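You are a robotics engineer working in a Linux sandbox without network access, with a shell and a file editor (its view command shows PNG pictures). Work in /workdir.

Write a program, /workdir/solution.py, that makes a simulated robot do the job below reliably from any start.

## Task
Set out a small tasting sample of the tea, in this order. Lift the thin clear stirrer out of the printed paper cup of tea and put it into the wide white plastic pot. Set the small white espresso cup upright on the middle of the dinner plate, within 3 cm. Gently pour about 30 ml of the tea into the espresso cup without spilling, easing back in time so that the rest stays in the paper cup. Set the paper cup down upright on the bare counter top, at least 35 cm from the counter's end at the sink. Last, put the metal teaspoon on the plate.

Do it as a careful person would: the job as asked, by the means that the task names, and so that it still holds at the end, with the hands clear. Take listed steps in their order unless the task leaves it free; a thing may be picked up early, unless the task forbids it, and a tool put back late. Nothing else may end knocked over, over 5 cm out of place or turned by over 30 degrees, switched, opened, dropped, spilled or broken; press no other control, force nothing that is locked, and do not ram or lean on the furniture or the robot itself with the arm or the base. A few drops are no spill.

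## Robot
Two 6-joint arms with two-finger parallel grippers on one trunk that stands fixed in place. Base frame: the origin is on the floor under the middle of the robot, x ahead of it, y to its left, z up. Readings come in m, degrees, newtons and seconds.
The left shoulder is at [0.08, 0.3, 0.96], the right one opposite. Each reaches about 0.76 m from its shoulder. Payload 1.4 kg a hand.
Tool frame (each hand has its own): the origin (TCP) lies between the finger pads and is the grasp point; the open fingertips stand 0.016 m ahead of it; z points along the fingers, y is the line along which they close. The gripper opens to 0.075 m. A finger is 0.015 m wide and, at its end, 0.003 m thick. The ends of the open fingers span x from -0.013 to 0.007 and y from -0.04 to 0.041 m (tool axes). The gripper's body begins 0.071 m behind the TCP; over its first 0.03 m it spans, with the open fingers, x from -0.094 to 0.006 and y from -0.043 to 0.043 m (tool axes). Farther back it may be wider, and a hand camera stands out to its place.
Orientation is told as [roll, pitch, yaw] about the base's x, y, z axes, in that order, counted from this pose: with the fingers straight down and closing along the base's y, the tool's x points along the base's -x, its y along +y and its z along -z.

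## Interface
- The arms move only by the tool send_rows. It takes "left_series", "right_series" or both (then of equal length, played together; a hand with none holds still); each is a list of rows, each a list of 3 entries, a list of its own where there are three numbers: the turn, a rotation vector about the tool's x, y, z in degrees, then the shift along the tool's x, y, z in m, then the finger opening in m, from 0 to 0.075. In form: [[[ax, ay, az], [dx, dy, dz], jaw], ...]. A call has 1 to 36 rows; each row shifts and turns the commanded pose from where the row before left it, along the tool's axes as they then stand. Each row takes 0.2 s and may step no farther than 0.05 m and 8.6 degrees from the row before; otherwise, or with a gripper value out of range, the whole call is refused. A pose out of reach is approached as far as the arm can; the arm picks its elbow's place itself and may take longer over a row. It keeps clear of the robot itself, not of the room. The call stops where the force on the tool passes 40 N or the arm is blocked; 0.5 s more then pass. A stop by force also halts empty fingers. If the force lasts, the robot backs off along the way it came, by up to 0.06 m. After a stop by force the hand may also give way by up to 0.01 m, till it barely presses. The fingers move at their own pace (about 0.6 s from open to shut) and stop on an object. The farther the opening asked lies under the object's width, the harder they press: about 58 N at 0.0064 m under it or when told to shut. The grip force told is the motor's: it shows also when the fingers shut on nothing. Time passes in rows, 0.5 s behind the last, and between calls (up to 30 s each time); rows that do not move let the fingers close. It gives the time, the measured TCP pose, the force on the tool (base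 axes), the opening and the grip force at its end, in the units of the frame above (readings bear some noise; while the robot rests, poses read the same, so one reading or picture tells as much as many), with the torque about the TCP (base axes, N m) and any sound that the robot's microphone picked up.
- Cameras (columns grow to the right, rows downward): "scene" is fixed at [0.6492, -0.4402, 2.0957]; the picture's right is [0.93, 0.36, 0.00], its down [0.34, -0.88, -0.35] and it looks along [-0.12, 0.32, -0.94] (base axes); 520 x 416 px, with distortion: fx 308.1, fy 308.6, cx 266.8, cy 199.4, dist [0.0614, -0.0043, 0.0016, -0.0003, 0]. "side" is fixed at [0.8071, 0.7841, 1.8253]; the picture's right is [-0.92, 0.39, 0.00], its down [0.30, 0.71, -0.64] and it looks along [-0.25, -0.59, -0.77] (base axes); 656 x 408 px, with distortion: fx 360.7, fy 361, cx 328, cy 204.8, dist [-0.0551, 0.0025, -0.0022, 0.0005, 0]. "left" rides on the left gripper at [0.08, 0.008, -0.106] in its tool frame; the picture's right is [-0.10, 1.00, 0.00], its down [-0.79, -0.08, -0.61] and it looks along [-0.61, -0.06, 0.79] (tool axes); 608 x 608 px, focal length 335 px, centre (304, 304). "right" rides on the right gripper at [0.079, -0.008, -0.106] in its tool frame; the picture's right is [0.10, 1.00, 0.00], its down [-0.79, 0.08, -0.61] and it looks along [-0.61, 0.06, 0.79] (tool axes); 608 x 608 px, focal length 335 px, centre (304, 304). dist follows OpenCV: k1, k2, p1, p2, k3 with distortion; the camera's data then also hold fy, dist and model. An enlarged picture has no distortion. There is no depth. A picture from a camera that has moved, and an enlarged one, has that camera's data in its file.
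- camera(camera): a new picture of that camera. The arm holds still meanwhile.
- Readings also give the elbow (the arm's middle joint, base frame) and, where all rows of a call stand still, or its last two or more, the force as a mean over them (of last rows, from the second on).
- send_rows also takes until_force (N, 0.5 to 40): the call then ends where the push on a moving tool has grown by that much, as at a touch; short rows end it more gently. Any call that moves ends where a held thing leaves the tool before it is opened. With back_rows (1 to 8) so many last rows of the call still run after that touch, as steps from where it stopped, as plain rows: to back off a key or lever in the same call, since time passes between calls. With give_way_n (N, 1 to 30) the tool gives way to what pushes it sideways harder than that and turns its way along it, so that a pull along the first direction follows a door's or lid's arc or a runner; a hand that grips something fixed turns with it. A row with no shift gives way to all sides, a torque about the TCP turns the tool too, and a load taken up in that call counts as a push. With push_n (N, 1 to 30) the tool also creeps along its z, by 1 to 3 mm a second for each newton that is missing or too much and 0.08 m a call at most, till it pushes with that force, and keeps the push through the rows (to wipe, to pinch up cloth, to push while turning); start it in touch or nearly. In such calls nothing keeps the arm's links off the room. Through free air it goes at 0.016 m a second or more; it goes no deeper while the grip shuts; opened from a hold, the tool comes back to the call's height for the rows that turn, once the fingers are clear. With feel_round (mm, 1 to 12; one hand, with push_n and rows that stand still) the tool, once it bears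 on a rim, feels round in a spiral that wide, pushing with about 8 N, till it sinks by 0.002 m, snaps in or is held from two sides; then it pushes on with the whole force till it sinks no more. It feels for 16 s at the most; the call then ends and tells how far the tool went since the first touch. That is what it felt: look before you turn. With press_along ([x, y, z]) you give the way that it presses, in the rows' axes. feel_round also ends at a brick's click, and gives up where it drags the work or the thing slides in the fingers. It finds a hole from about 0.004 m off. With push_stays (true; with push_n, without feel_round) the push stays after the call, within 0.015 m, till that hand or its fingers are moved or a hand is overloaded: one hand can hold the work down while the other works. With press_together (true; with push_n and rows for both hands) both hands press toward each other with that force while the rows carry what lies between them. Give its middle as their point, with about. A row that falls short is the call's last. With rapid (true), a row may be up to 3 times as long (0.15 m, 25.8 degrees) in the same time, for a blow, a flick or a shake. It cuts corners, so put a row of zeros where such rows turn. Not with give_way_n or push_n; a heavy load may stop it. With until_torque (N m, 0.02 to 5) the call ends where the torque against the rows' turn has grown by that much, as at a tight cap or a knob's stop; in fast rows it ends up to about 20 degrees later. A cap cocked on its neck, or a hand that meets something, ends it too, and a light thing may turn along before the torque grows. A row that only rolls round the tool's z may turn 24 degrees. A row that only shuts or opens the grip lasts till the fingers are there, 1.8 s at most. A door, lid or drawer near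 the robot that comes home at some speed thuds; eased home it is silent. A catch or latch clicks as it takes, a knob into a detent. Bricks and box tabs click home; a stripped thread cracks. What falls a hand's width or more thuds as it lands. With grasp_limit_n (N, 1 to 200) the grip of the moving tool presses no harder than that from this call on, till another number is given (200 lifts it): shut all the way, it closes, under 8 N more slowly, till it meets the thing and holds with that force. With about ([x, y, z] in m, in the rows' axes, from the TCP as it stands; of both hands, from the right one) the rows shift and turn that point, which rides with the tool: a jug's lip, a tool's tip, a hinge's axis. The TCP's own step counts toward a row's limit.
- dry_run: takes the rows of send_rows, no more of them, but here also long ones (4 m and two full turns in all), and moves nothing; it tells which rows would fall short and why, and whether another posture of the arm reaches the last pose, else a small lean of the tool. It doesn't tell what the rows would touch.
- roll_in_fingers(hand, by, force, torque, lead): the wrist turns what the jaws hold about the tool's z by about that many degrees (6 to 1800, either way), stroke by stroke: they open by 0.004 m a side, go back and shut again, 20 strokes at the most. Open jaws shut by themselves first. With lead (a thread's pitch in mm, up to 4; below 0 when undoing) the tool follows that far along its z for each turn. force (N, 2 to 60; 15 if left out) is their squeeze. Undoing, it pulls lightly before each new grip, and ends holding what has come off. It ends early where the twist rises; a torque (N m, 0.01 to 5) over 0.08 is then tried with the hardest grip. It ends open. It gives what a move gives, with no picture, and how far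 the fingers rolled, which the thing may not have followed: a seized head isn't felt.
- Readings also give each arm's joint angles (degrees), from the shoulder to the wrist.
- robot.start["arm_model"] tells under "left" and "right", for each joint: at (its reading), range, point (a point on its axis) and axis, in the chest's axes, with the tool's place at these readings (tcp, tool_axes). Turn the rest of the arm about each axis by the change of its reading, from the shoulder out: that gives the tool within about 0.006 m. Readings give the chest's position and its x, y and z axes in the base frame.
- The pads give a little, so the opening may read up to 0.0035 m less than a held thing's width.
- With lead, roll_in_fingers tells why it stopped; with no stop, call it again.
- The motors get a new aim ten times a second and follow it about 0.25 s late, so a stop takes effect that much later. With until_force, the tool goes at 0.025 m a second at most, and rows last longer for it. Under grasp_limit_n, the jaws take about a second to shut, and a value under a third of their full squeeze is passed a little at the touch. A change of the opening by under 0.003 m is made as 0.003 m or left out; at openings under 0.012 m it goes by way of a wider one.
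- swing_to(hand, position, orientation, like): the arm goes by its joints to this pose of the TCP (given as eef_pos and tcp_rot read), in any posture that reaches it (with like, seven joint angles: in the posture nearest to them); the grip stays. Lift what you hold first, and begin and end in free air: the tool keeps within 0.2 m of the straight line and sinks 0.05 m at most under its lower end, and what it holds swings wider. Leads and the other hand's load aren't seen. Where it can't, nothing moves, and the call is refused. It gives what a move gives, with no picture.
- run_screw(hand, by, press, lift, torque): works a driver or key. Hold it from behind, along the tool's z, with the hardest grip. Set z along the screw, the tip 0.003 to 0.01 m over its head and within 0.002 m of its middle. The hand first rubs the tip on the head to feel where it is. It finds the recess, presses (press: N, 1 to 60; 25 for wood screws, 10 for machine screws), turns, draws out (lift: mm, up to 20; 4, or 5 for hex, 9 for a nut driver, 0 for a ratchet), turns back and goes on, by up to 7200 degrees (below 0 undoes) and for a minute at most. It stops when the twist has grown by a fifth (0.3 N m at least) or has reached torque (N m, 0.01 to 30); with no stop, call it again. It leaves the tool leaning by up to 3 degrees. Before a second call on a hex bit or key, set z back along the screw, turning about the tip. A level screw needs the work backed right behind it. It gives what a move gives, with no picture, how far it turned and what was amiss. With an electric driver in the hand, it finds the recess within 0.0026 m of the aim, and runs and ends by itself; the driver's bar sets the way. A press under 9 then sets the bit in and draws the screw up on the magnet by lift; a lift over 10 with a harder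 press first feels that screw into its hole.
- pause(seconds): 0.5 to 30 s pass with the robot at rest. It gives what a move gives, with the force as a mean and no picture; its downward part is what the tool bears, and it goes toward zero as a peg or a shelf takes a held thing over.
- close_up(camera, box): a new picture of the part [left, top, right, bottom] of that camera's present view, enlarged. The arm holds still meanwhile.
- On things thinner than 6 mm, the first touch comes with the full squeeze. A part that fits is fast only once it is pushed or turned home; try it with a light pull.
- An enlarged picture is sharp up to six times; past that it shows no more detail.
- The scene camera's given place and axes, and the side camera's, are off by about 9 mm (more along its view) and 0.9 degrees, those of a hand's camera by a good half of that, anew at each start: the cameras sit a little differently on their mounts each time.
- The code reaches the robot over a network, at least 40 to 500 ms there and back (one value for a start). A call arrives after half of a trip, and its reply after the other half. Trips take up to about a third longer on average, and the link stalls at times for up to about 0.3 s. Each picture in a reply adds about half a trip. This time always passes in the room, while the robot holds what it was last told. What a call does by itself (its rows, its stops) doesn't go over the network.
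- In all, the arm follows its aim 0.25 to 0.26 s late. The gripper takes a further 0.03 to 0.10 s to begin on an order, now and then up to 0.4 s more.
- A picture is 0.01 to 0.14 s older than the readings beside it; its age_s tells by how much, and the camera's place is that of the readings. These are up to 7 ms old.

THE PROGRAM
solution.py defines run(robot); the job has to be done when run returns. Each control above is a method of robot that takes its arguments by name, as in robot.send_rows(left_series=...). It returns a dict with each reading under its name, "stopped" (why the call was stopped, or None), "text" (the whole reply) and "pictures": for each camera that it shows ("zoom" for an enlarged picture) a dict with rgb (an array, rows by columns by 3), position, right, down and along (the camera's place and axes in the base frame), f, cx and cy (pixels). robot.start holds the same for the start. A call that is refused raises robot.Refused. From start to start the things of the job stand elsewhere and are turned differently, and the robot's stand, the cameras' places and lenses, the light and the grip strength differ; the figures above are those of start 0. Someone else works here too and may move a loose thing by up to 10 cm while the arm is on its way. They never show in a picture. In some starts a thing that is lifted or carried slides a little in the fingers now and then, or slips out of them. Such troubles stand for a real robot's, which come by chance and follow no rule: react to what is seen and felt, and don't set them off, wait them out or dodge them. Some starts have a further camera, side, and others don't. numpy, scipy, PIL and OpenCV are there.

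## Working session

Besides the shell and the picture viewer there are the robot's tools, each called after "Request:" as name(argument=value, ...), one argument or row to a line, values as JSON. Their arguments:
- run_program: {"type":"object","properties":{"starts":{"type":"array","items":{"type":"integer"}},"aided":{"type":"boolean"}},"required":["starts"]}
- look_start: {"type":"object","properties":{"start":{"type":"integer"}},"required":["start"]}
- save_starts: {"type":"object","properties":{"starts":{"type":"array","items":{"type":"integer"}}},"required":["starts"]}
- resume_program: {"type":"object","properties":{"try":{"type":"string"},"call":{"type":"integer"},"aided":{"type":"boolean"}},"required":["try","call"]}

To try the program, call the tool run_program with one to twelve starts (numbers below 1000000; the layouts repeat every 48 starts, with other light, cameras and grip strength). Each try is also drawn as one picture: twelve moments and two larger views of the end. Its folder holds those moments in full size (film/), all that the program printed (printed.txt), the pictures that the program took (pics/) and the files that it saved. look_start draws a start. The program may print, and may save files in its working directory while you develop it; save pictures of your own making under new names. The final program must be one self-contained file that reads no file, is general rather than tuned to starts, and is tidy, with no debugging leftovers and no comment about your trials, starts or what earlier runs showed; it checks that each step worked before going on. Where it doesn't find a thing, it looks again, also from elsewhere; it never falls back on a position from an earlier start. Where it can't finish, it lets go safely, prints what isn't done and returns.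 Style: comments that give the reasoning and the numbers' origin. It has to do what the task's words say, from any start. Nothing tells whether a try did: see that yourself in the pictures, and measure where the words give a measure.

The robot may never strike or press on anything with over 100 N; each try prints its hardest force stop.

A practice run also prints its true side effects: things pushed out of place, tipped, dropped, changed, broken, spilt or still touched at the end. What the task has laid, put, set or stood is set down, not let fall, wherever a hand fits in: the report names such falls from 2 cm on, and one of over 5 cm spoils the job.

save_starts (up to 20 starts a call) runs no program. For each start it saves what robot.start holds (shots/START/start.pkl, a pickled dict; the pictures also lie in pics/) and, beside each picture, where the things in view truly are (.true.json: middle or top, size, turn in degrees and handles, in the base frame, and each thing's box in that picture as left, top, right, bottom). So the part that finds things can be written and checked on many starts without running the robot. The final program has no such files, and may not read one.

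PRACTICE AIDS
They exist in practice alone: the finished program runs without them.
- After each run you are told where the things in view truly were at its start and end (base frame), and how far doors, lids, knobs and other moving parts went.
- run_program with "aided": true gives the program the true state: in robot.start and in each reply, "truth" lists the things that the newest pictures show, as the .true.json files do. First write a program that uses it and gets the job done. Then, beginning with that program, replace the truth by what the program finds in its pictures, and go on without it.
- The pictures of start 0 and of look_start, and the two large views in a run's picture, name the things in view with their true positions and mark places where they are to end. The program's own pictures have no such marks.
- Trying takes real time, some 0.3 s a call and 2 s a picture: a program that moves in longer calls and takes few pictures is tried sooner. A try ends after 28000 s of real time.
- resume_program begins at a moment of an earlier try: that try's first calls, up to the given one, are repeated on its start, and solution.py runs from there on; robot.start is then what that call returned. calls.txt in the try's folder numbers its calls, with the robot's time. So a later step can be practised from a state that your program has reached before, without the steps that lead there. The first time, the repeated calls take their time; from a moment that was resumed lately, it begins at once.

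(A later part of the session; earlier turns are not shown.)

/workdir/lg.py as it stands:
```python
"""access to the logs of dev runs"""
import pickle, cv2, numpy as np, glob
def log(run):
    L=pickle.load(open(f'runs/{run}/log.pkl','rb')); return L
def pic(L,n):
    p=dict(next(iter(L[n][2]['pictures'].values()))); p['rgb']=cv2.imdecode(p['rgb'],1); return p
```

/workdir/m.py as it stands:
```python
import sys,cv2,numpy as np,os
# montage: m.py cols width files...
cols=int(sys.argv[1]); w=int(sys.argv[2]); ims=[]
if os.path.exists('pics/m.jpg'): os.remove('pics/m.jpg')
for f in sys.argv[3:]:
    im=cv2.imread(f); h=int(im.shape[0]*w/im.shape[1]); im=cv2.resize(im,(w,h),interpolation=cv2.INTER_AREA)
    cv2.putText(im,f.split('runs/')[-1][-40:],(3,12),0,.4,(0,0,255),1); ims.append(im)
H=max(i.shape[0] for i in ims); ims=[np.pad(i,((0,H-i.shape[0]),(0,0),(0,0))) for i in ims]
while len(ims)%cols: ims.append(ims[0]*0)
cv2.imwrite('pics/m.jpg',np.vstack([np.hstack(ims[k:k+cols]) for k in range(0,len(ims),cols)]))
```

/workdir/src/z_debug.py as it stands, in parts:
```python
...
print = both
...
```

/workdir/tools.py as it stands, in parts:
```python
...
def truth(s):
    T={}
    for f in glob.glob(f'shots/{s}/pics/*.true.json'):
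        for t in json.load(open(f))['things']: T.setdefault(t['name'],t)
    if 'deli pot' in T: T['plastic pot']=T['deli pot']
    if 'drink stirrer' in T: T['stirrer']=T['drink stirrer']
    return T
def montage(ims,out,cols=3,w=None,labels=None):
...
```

View /workdir/pics/m.jpg

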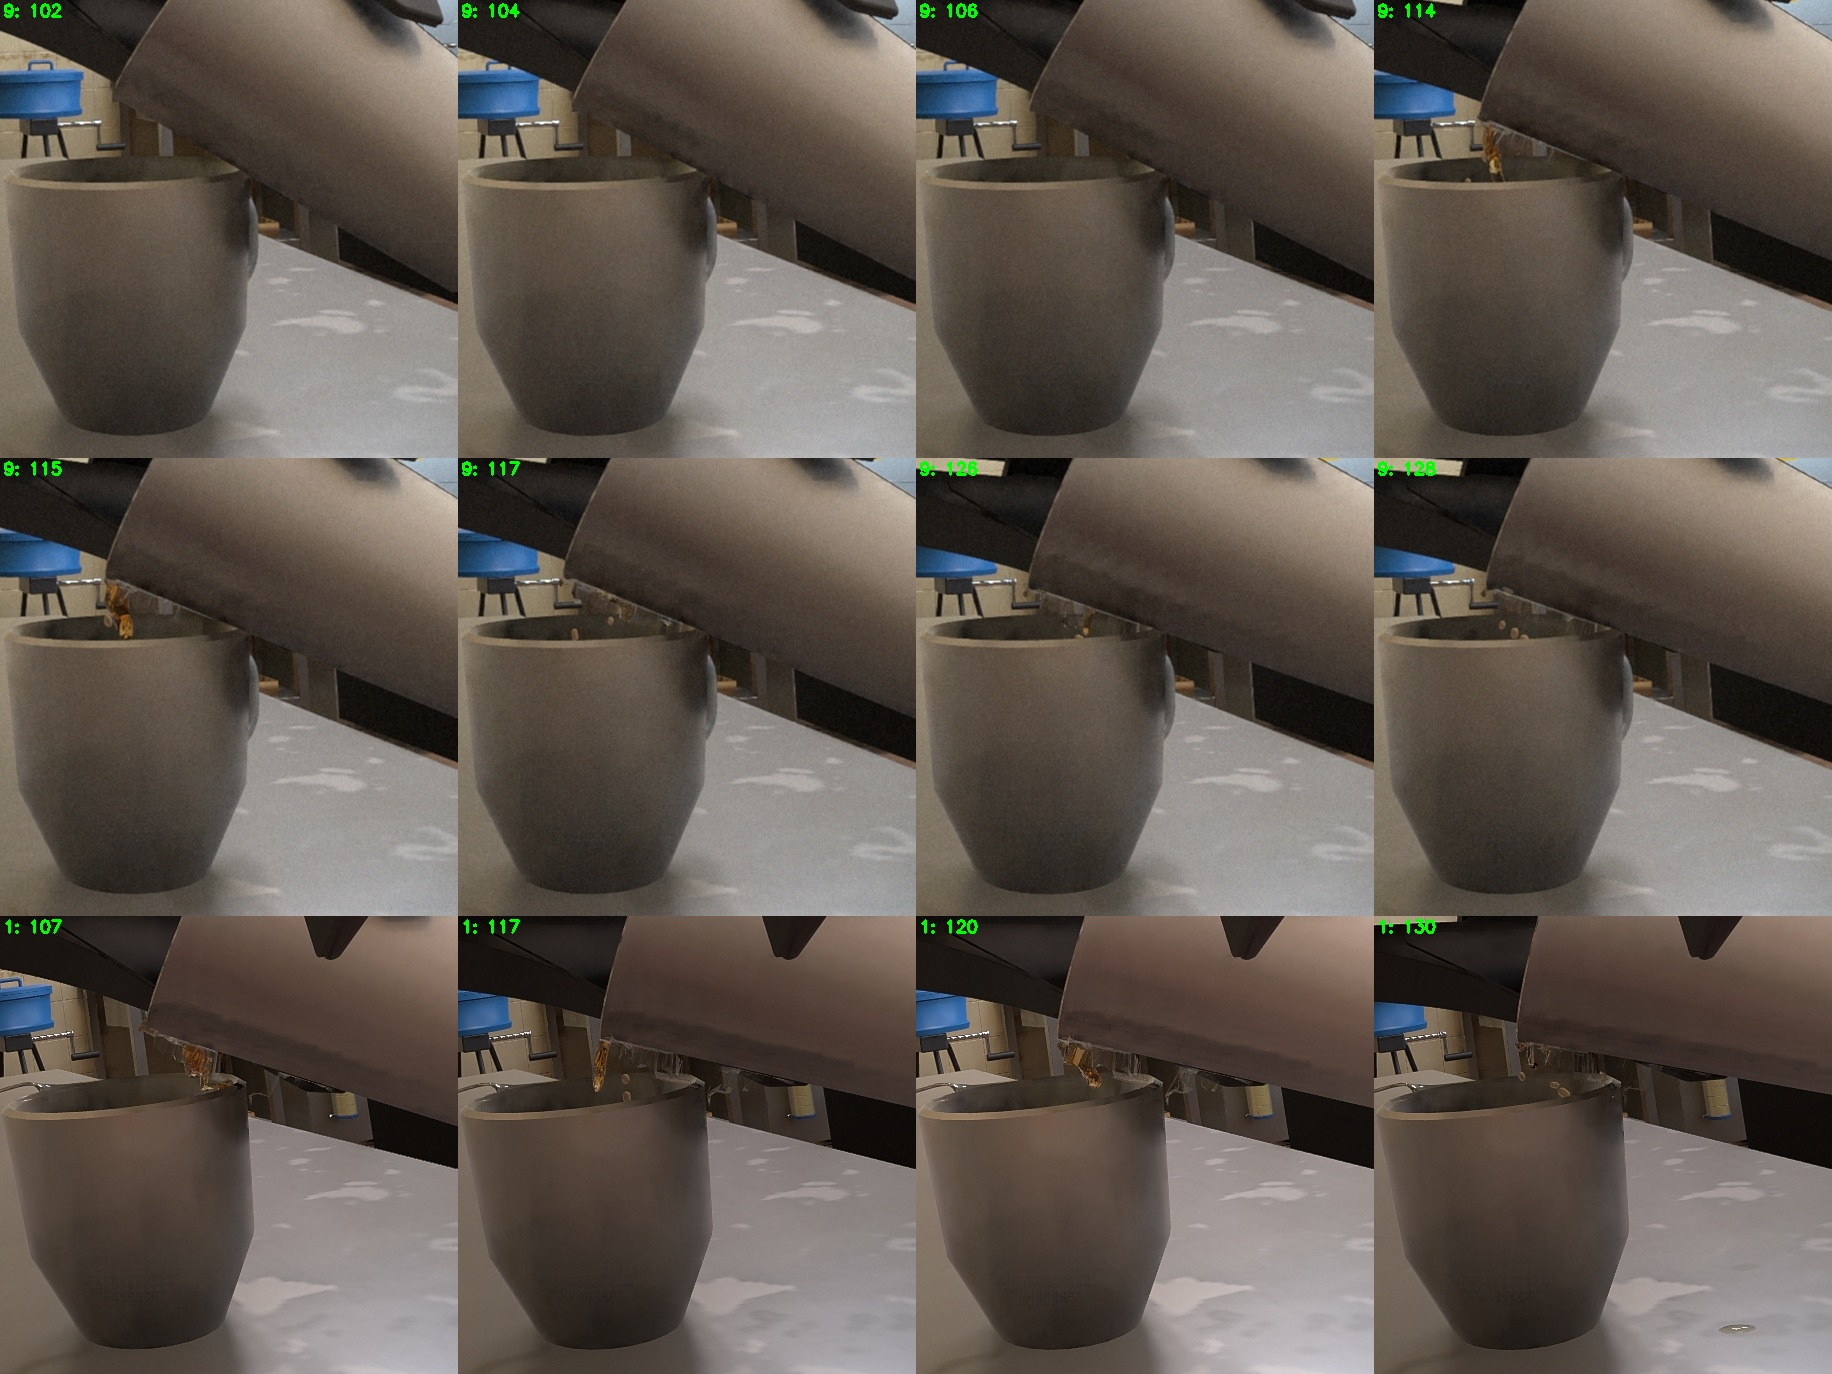

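```bash
cd /workdir && python - <<'E'
import glob,re
for f in sorted(glob.glob('runs/0[01][089]_*/trace.txt')):
    for l in open(f):
        if ' grip ' in l:
            v=[float(x) for x in re.findall(r'-?\d+\.\d*',l)]
            if v[0]<0.6 or max(map(abs,v[1:4]))>2.5 or max(map(abs,v[4:]))>1.3: print(f[5:18],l.strip())
E
grep -B12 -A3 "slipped" runs/009_start12/trace.txt | cut -c1-150; grep -B4 -A10 "no longer" runs/009_start20/trace.txt | cut -c1-150;  grep -B4 "espresso cup is no longer" runs/009_start7/trace.txt | cut -c1-150
```

```text
008_start4/tr 67 grip espresso cup 0.38 [-1.4  1.6  8.4] [-0.3 -4.7  0.3]
008_start4/tr 69 grip espresso cup 0.75 [-0.3  3.6  0.2] [-0.5  1.6  0.6]
008_start4/tr 95 grip paper cup 0.45 [-4.6  2.5  4.3] [ 0.1  0.9 -0.3]
008_start4/tr 97 grip paper cup 0.75 [ 2.6  1.8 -2.7] [-0.2 -0.4 -0.1]
010_start1/tr 62 grip espresso cup 0.78 [-0.9  0.5  3. ] [-0.1  0.7  0.1]
010_start9/tr 92 grip paper cup 0.78 [-1.6  1.7  0.5] [-0.4 -2.1  0.6]
010_start9/tr 137 grip paper cup 0.47 [-6.5 -2.   3.8] [ 0.6 -6.6 -0.6]
  119 stirrer in paper cup -5.29 lean 25.0 17.0
  119 stirrer in plastic pot 59.0 lean -106.0 53.0
  map tea 41.2 sample 36.0 handle -24.0 front/end 0.320 -0.610 real 636
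  plan teaspoon right 0.68 az -75.0 pitch 52.0
120 t=176.0 r 10 [ 0.3715 -0.4503  0.9675] [3.4, -37.2, -77.3] F [2.1, 0.0, 1.6] w 0.0362 0.1 
  121 sight teaspoon 0.92 offset [ 12.1 -10.3   6.6] twist [ 1.7 -0.7 -1.6]
122 t=178.5 r 7 [ 0.3827 -0.4889  0.9108] [3.3, -37.8, -77.3] F [1.1, 0.8, 2.4] w 0.0331 0.1 
  123 sight teaspoon 0.81 offset [10.4 -8.5  5.3] twist [ 1.5 -0.3 -2.1]
124 t=181.2 r 8 [ 0.3867 -0.4986  0.8707] [3.5, -38.0, -77.7] F [0.2, 0.7, 2.3] w 0.0331 0.1 
125 t=182.5 r 3 [ 0.3865 -0.4987  0.8693] [3.6, -38.0, -77.7] F [-0.4, 1.1, 4.6] w 0.0331 0.3 
126 t=185.6 r 1 [ 0.3855 -0.4997  0.8687] [3.1, -38.5, -77.2] F [-2.1, 1.5, 3.3] w 0.0054 20.2 
127 t=187.4 r 6 [ 0.3839 -0.4986  0.9012] [2.2, -37.9, -76.5] F [0.7, -0.5, -2.0] w 0.0 45.7 stopped in row 6 (right hand): the held thing left the to
While trying to put the teaspoon on the plate: the teaspoon has slipped out of the fingers.
128 t=188.5 r 1 [ 0.384  -0.4984  0.901 ] [2.1, -37.9, -76.5] F [0.5, -0.1, 1.1] w 0.022 0.1 
129 t=190.3 r 6 [ 0.3808 -0.4882  0.9348] [1.4, -37.2, -75.9] F [-0.8, 0.3, -2.8] w 0.022 0.1 
130 t=191.9 r 5 [ 0.3767 -0.4789  0.9942] [0.6, -36.7, -75.3] F [-1.9, -0.4, -3.7] w 0.022 0.1 
49 t=75.8 r 18 [ 0.3426 -0.1835  0.9904] [5.6, -56.8, 36.9] F [3.1, -0.4, 1.8] w 0.075 0.1 
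  50 sight espresso cup 0.88 offset [-15.9  -8.7   2.6] twist [ 1.9 -0.1 -2.7]
51 t=78.5 r 7 [ 0.3727 -0.1544  0.9346] [5.4, -58.1, 37.9] F [0.2, -1.3, 4.2] w 0.075 0.0 
  52 sight espresso cup 0.4 offset [-17.1   1.8   6. ] twist [ 1.4 -0.8 -1.6]
While trying to set the espresso cup on the plate: the espresso cup is no longer where it was.
53 t=81.2 r 7 [ 0.3392 -0.1856  0.9649] [6.0, -57.2, 37.1] F [-0.5, 3.0, -4.1] w 0.075 0.1 
54 t=82.7 r 4 [ 0.3328 -0.1935  0.9954] [6.4, -56.9, 36.6] F [-0.7, 0.5, -1.2] w 0.075 0.0 
55 t=87.1 r 18 [ 0.1744 -0.611   1.08  ] [3.4, -25.0, -72.6] F [-0.7, 5.8, -5.1] w 0.075 0.0 
  56 examine dinner plate 0.99 [ 0.6898 -0.1751  0.85  ] -0.0
  57 examine plastic pot 0.87 [ 0.6992 -0.4329  0.85  ] 0.0
  58 examine paper cup 0.77 [ 0.5323 -0.4087  0.85  ] -0.0
  59 examine espresso cup 0.14 [ 0.3985 -0.1368  0.85  ] 66.0
  60 examine teaspoon 0.84 [ 0.3492 -0.4661  0.85  ] -3.0
  61 peak espresso cup 0.71 [ 0.3375 -0.1791  0.85  ] 0.0
  62 examine espresso cup 0.95 [ 0.3327 -0.1777  0.85  ] 0.0
49 t=67.3 r 14 [ 0.3642 -0.2522  0.9851] [2.5, -49.7, 8.0] F [2.5, -0.1, 1.1] w 0.075 0.1 
  50 sight espresso cup 0.89 offset [ 13.9 -18.9  -8.3] twist [-0.2  3.2 -2.2]
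51 t=69.8 r 7 [ 0.4044 -0.2446  0.9292] [2.4, -50.5, 8.4] F [-1.5, 0.8, 1.3] w 0.075 0.1 
  52 sight espresso cup 0.35 offset [  9.3 -13.7 -11.8] twist [ 0.7  2.7 -2.4]
While trying to set the espresso cup on the plate: the espresso cup is no longer where it was.
```

```bash
cd /workdir && R=runs/010_start9; python m.py 3 600 $R/dbg_088_grip* $R/dbg_092_grip* $R/dbg_137_grip* runs/008_start4/dbg_095_grip* runs/008_start4/dbg_097_grip* runs/008_start4/dbg_067_grip*
```

```text
(no output)
```

View /workdir/pics/m.jpg

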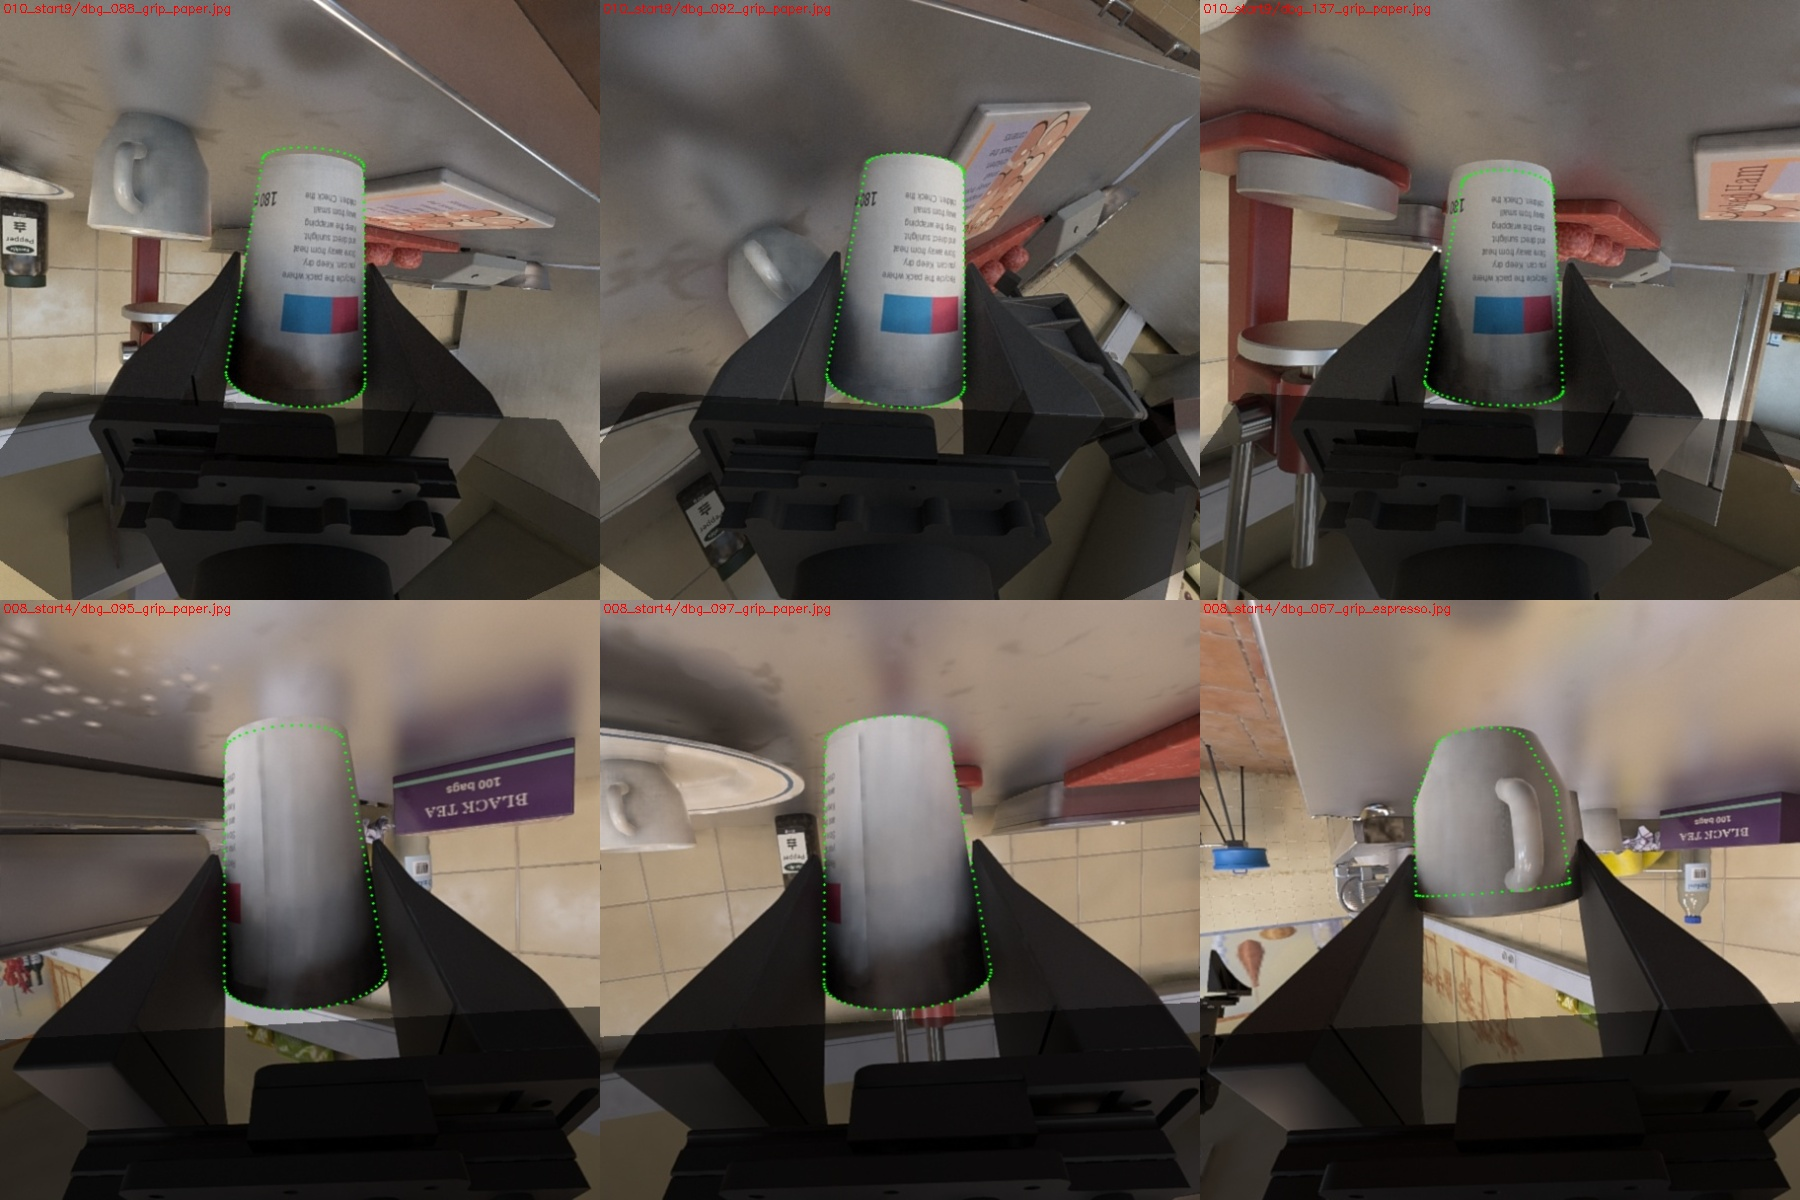

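```bash
cd /workdir && python - <<'E'
from lg import *
from tools import montage
ims=[];lab=[]
L=log('010_start9')
for n in (95,97,100,112,124,131):
    ims.append(pic(L,n)['rgb'][::-1,::-1,::-1][150:608,100:558]); lab.append(f'9: {n}')
montage(ims,'pics/m.jpg',3,600,lab)
E
sed -n '/^83 t=/,/^137/p' runs/010_start9/trace.txt | grep -v film | cut -c1-130; grep "examine espresso" runs/010_start9/trace.txt
```

```text
83 t=132.2 r 3 [ 0.5456 -0.4685  0.9004] [1.5, -58.5, -15.2] F [-4.8, 1.1, -0.1] w 0.0746 0.1 
84 t=134.2 r 1 [ 0.547  -0.467   0.9011] [1.5, -58.5, -15.2] F [-3.7, 0.0, 0.3] w 0.0586 11.6 
85 t=136.3 r 6 [ 0.5412 -0.4663  0.9247] [1.8, -56.2, -15.5] F [-0.5, 0.8, -3.9] w 0.0571 12.8 
  86 grip paper cup 0.68 [ 0.4 -0.1 -0.6] [-0.   0.5  0.1]
87 t=144.6 r 29 [ 0.3426 -0.0272  0.9274] [0.3, -57.4, 33.5] F [-3.5, -3.3, -1.1] w 0.0571 12.6 
  88 grip paper cup 0.7 [ 0.2 -1.  -0.1] [0.  0.1 0. ]
  88 sight espresso cup 0.89 offset [  1.5 -14.8   7.9] twist [ 1.3 -0.7  0.3]
left 1.6092635193272307 15.0 30.0 0.13
89 t=151.2 l 25 [0.475  0.0638 0.9539] [3.3, -62.7, -105.9] F [-2.3, 0.1, -0.1] w 0.075 0.0 
  90 sight espresso cup 0.84 offset [  3.6 -16.6   1.1] twist [ 0.   2.1 -2.7]
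onset 57.48270181049798 70.50475610994239
91 t=156.9 r 20 [ 0.3763 -0.0394  0.9342] [45.8, -20.7, 0.9] F [0.8, 0.1, 0.1] w 0.0571 13.1 
  92 grip paper cup 0.78 [-1.6  1.7  0.5] [-0.4 -2.1  0.6]
93 t=160.1 r 3 [ 0.3771 -0.0397  0.9336] [45.7, -19.9, 2.2] F [-1.2, 0.9, -0.3] w 0.057 11.8 
96 t=164.4 r 13 [ 0.3772 -0.0404  0.935 ] [48.0, -15.1, 2.1] F [-2.2, 0.2, -0.8] w 0.0569 11.5 
99 t=167.5 r 7 [ 0.378  -0.0408  0.9359] [49.0, -13.3, 1.6] F [-4.2, -0.9, -0.1] w 0.0569 11.9 
103 t=171.5 r 9 [ 0.3781 -0.0405  0.9366] [50.6, -10.7, 1.3] F [-4.3, 0.2, 0.3] w 0.0569 11.6 
113 t=178.6 r 4 [ 0.3807 -0.0416  0.9397] [52.7, -6.3, 0.7] F [-1.9, 0.5, 1.1] w 0.0569 12.1 
125 t=190.1 r 20 [ 0.3806 -0.0415  0.9402] [54.7, -3.6, 0.9] F [-4.3, -0.4, -0.4] w 0.0569 11.3 
130 t=194.2 r 8 [ 0.3765 -0.0385  0.9308] [44.2, -20.8, 3.2] F [3.8, 1.8, -0.3] w 0.0568 11.5 
133 t=199.0 r 16 [ 0.3479 -0.0253  0.9289] [-0.4, -56.1, 34.1] F [2.9, 1.8, -1.2] w 0.0569 11.1 
134 t=200.6 l 4 [0.4693 0.0526 1.0007] [3.9, -62.7, -106.5] F [-6.0, -0.3, -2.8] w 0.075 0.1 
135 t=206.4 l 25 [0.1752 0.6098 1.0773] [1.1, -26.8, 66.4] F [-0.8, -3.7, -3.6] w 0.075 0.0 
136 t=210.7 r 16 [ 0.5786 -0.0058  0.9456] [-0.5, -57.6, 55.9] F [2.3, 0.7, 2.1] w 0.0569 10.9 
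  137 grip paper cup 0.47 [-6.5 -2.   3.8] [ 0.6 -6.6 -0.6]
138 t=213.9 r 4 [ 0.57   -0.0108  0.9309] [2.4, -50.9, 54.3] F [-7.4, -3.4, -0.5] w 0.0569 11.1 
139 t=215.4 r 3 [ 0.5712 -0.0103  0.934 ] [1.8, -51.0, 54.9] F [-9.7, -5.0, -1.9] w 0.0569 12.2 
140 t=217.6 r 7 [ 0.5751 -0.009   0.905 ] [1.1, -51.5, 55.3] F [1.2, -0.2, 1.8] w 0.0569 11.0 
141 t=219.0 r 3 [ 0.5763 -0.0085  0.9046] [0.8, -52.0, 55.5] F [0.1, 0.7, 2.8] w 0.0569 11.1 
142 t=220.4 r 3 [ 0.5773 -0.0073  0.9045] [0.5, -52.6, 56.0] F [-1.1, -0.5, 2.8] w 0.0569 11.4 
143 t=221.9 r 3 [ 0.579  -0.005   0.9043] [0.1, -53.8, 56.2] F [1.7, 0.2, 3.6] w 0.0569 11.6 
144 t=223.1 r 1 [ 0.5764 -0.0086  0.8948] [0.6, -52.8, 55.5] F [-5.3, -2.0, 0.9] w 0.0749 0.1 
145 t=225.5 r 8 [ 0.5387 -0.0613  0.896 ] [1.5, -51.7, 54.7] F [5.7, 2.1, -0.3] w 0.0749 0.1 
146 t=227.6 r 6 [ 0.5329 -0.0672  0.987 ] [2.5, -50.5, 53.9] F [-3.0, -0.7, -3.4] w 0.0749 0.0 
147 t=232.9 r 22 [ 0.1734 -0.6089  1.0741] [1.1, -23.6, -69.1] F [1.1, -1.6, 0.5] w 0.0749 0.0 
  148 examine dinner plate 0.99 [ 0.6338 -0.2082  0.85  ] -0.0
  149 examine plastic pot 0.91 [ 0.7366 -0.5036  0.85  ] -0.0
  150 examine paper cup 0.43 [ 0.5787 -0.0102  0.85  ] 55.0
  151 examine espresso cup 0.95 [ 0.4343 -0.0612  0.85  ] -152.0
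  152 examine teaspoon 0.87 [ 0.5521 -0.588   0.85  ] -117.0
  153 peak paper cup 0.87 [ 0.5814 -0.0136  0.85  ] 0.0
  154 examine paper cup 0.94 [ 0.5798 -0.0132  0.85  ] 0.0
  155 stirrer in paper cup -1.31 lean 172.0 25.0
  155 stirrer in plastic pot 28.69 lean -128.0 53.0
  map tea 46.6 sample 29.2 handle -152.0 front/end 0.318 -0.670 real 898
  15 examine espresso cup 0.98 [ 0.417 -0.226  0.85 ] -0.0
  46 examine espresso cup 0.97 [ 0.417 -0.226  0.85 ] -172.0
  71 examine espresso cup 0.95 [ 0.4309 -0.0603  0.85  ] -150.0
  151 examine espresso cup 0.95 [ 0.4343 -0.0612  0.85  ] -152.0
```

View /workdir/pics/m.jpg

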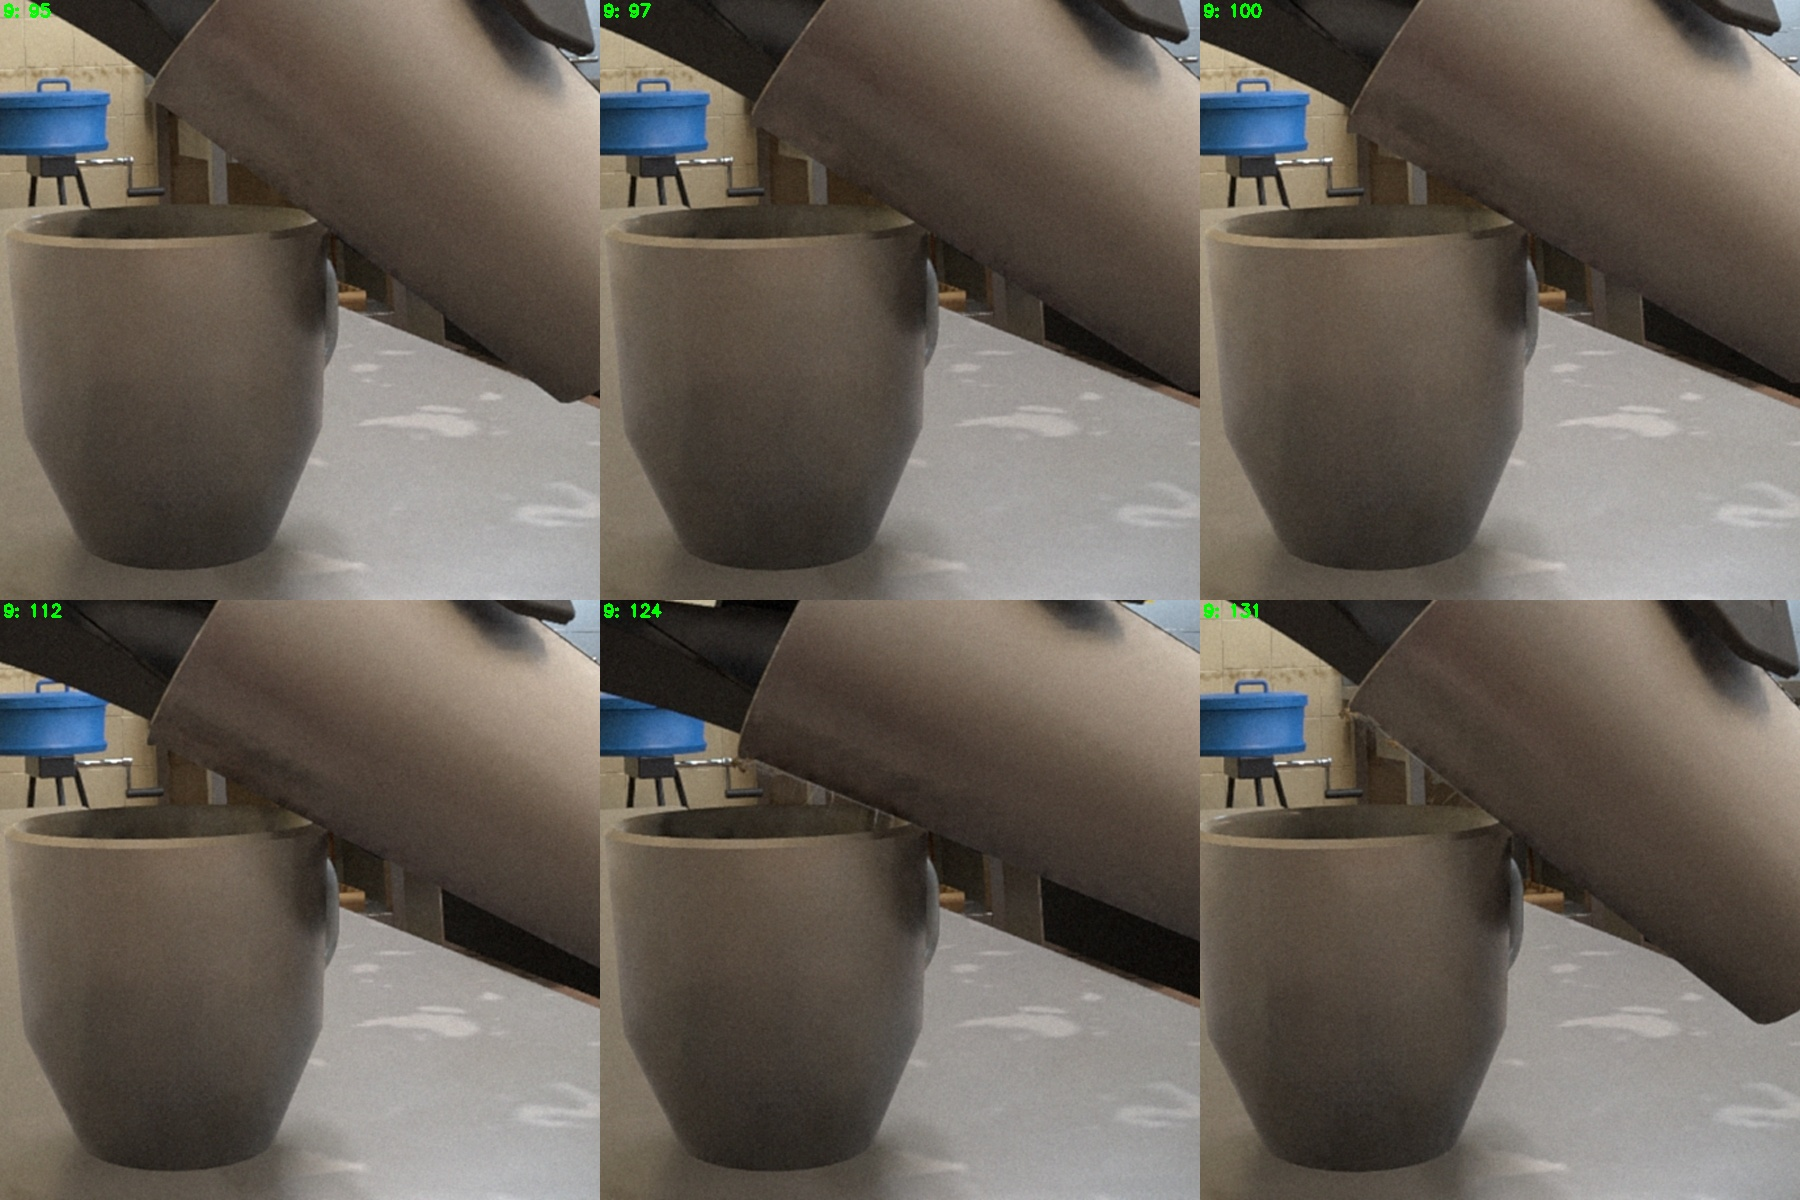

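```bash
cd /workdir
python - <<'E'
from tools import *
for s in (1,4,20,41):
    T=truth(s)
    for k,t in T.items():
        if 'press' in k or 'plate' in k or 'paper' in k or 'tea' in k: print(s,k,{a:b for a,b in t.items() if a not in('name','box')})
montage([f'shots/{s}/pics/000_{c}.png' for s,c in ((1,'side'),(41,'side'),(20,'side'),(4,'scene'))],'pics/m.jpg',2,900)
E
```

```text
1 espresso cup {'centre': [0.454, -0.311, 0.878], 'size': [0.082, 0.062, 0.055], 'yaw': -116.0, 'tilt': 0, 'foot_top_z': [0.85, 0.905]}
1 dinner plate {'centre': [0.678, -0.253, 0.862], 'size': [0.24, 0.24, 0.024], 'yaw': -90.0, 'tilt': 0, 'foot_top_z': [0.85, 0.874]}
1 paper cup {'centre': [0.55, -0.498, 0.894], 'size': [0.071, 0.068, 0.088], 'yaw': -90.0, 'tilt': 0, 'foot_top_z': [0.85, 0.938]}
1 teaspoon {'centre': [0.391, -0.509, 0.857], 'size': [0.14, 0.029, 0.014], 'yaw': 152.0, 'tilt': 0, 'foot_top_z': [0.85, 0.864], 'handles': [[0.408, -0.518, 0.857]]}
4 espresso cup {'centre': [0.469, 0.066, 0.878], 'size': [0.082, 0.062, 0.055], 'yaw': 108.0, 'tilt': 0, 'foot_top_z': [0.85, 0.905]}
4 dinner plate {'centre': [0.769, 0.191, 0.862], 'size': [0.24, 0.24, 0.024], 'yaw': 104.0, 'tilt': 0, 'foot_top_z': [0.85, 0.874]}
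4 paper cup {'centre': [0.65, -0.098, 0.894], 'size': [0.071, 0.068, 0.088], 'yaw': -90.0, 'tilt': 0, 'foot_top_z': [0.85, 0.938]}
4 teaspoon {'centre': [0.441, -0.24, 0.857], 'size': [0.14, 0.029, 0.014], 'yaw': 59.0, 'tilt': 0, 'foot_top_z': [0.85, 0.864], 'handles': [[0.431, -0.257, 0.857]]}
20 espresso cup {'centre': [0.429, -0.103, 0.878], 'size': [0.082, 0.062, 0.055], 'yaw': 67.0, 'tilt': 0, 'foot_top_z': [0.85, 0.905]}
20 dinner plate {'centre': [0.707, -0.165, 0.862], 'size': [0.24, 0.24, 0.024], 'yaw': -163.0, 'tilt': 0, 'foot_top_z': [0.85, 0.874]}
20 paper cup {'centre': [0.55, -0.398, 0.894], 'size': [0.071, 0.068, 0.088], 'yaw': -90.0, 'tilt': 0, 'foot_top_z': [0.85, 0.938]}
20 teaspoon {'centre': [0.369, -0.454, 0.857], 'size': [0.14, 0.029, 0.014], 'yaw': -3.0, 'tilt': 0, 'foot_top_z': [0.85, 0.864], 'handles': [[0.35, -0.453, 0.857]]}
41 espresso cup {'centre': [0.473, -0.336, 0.878], 'size': [0.082, 0.062, 0.055], 'yaw': -159.0, 'tilt': 0, 'foot_top_z': [0.85, 0.905]}
41 dinner plate {'centre': [0.771, -0.26, 0.862], 'size': [0.24, 0.24, 0.024], 'yaw': 104.0, 'tilt': 0, 'foot_top_z': [0.85, 0.874]}
41 paper cup {'centre': [0.55, -0.498, 0.894], 'size': [0.071, 0.068, 0.088], 'yaw': -90.0, 'tilt': 0, 'foot_top_z': [0.85, 0.938]}
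41 teaspoon {'centre': [0.459, -0.591, 0.857], 'size': [0.14, 0.029, 0.014], 'yaw': 92.0, 'tilt': 0, 'foot_top_z': [0.85, 0.864], 'handles': [[0.46, -0.61, 0.857]]}
```

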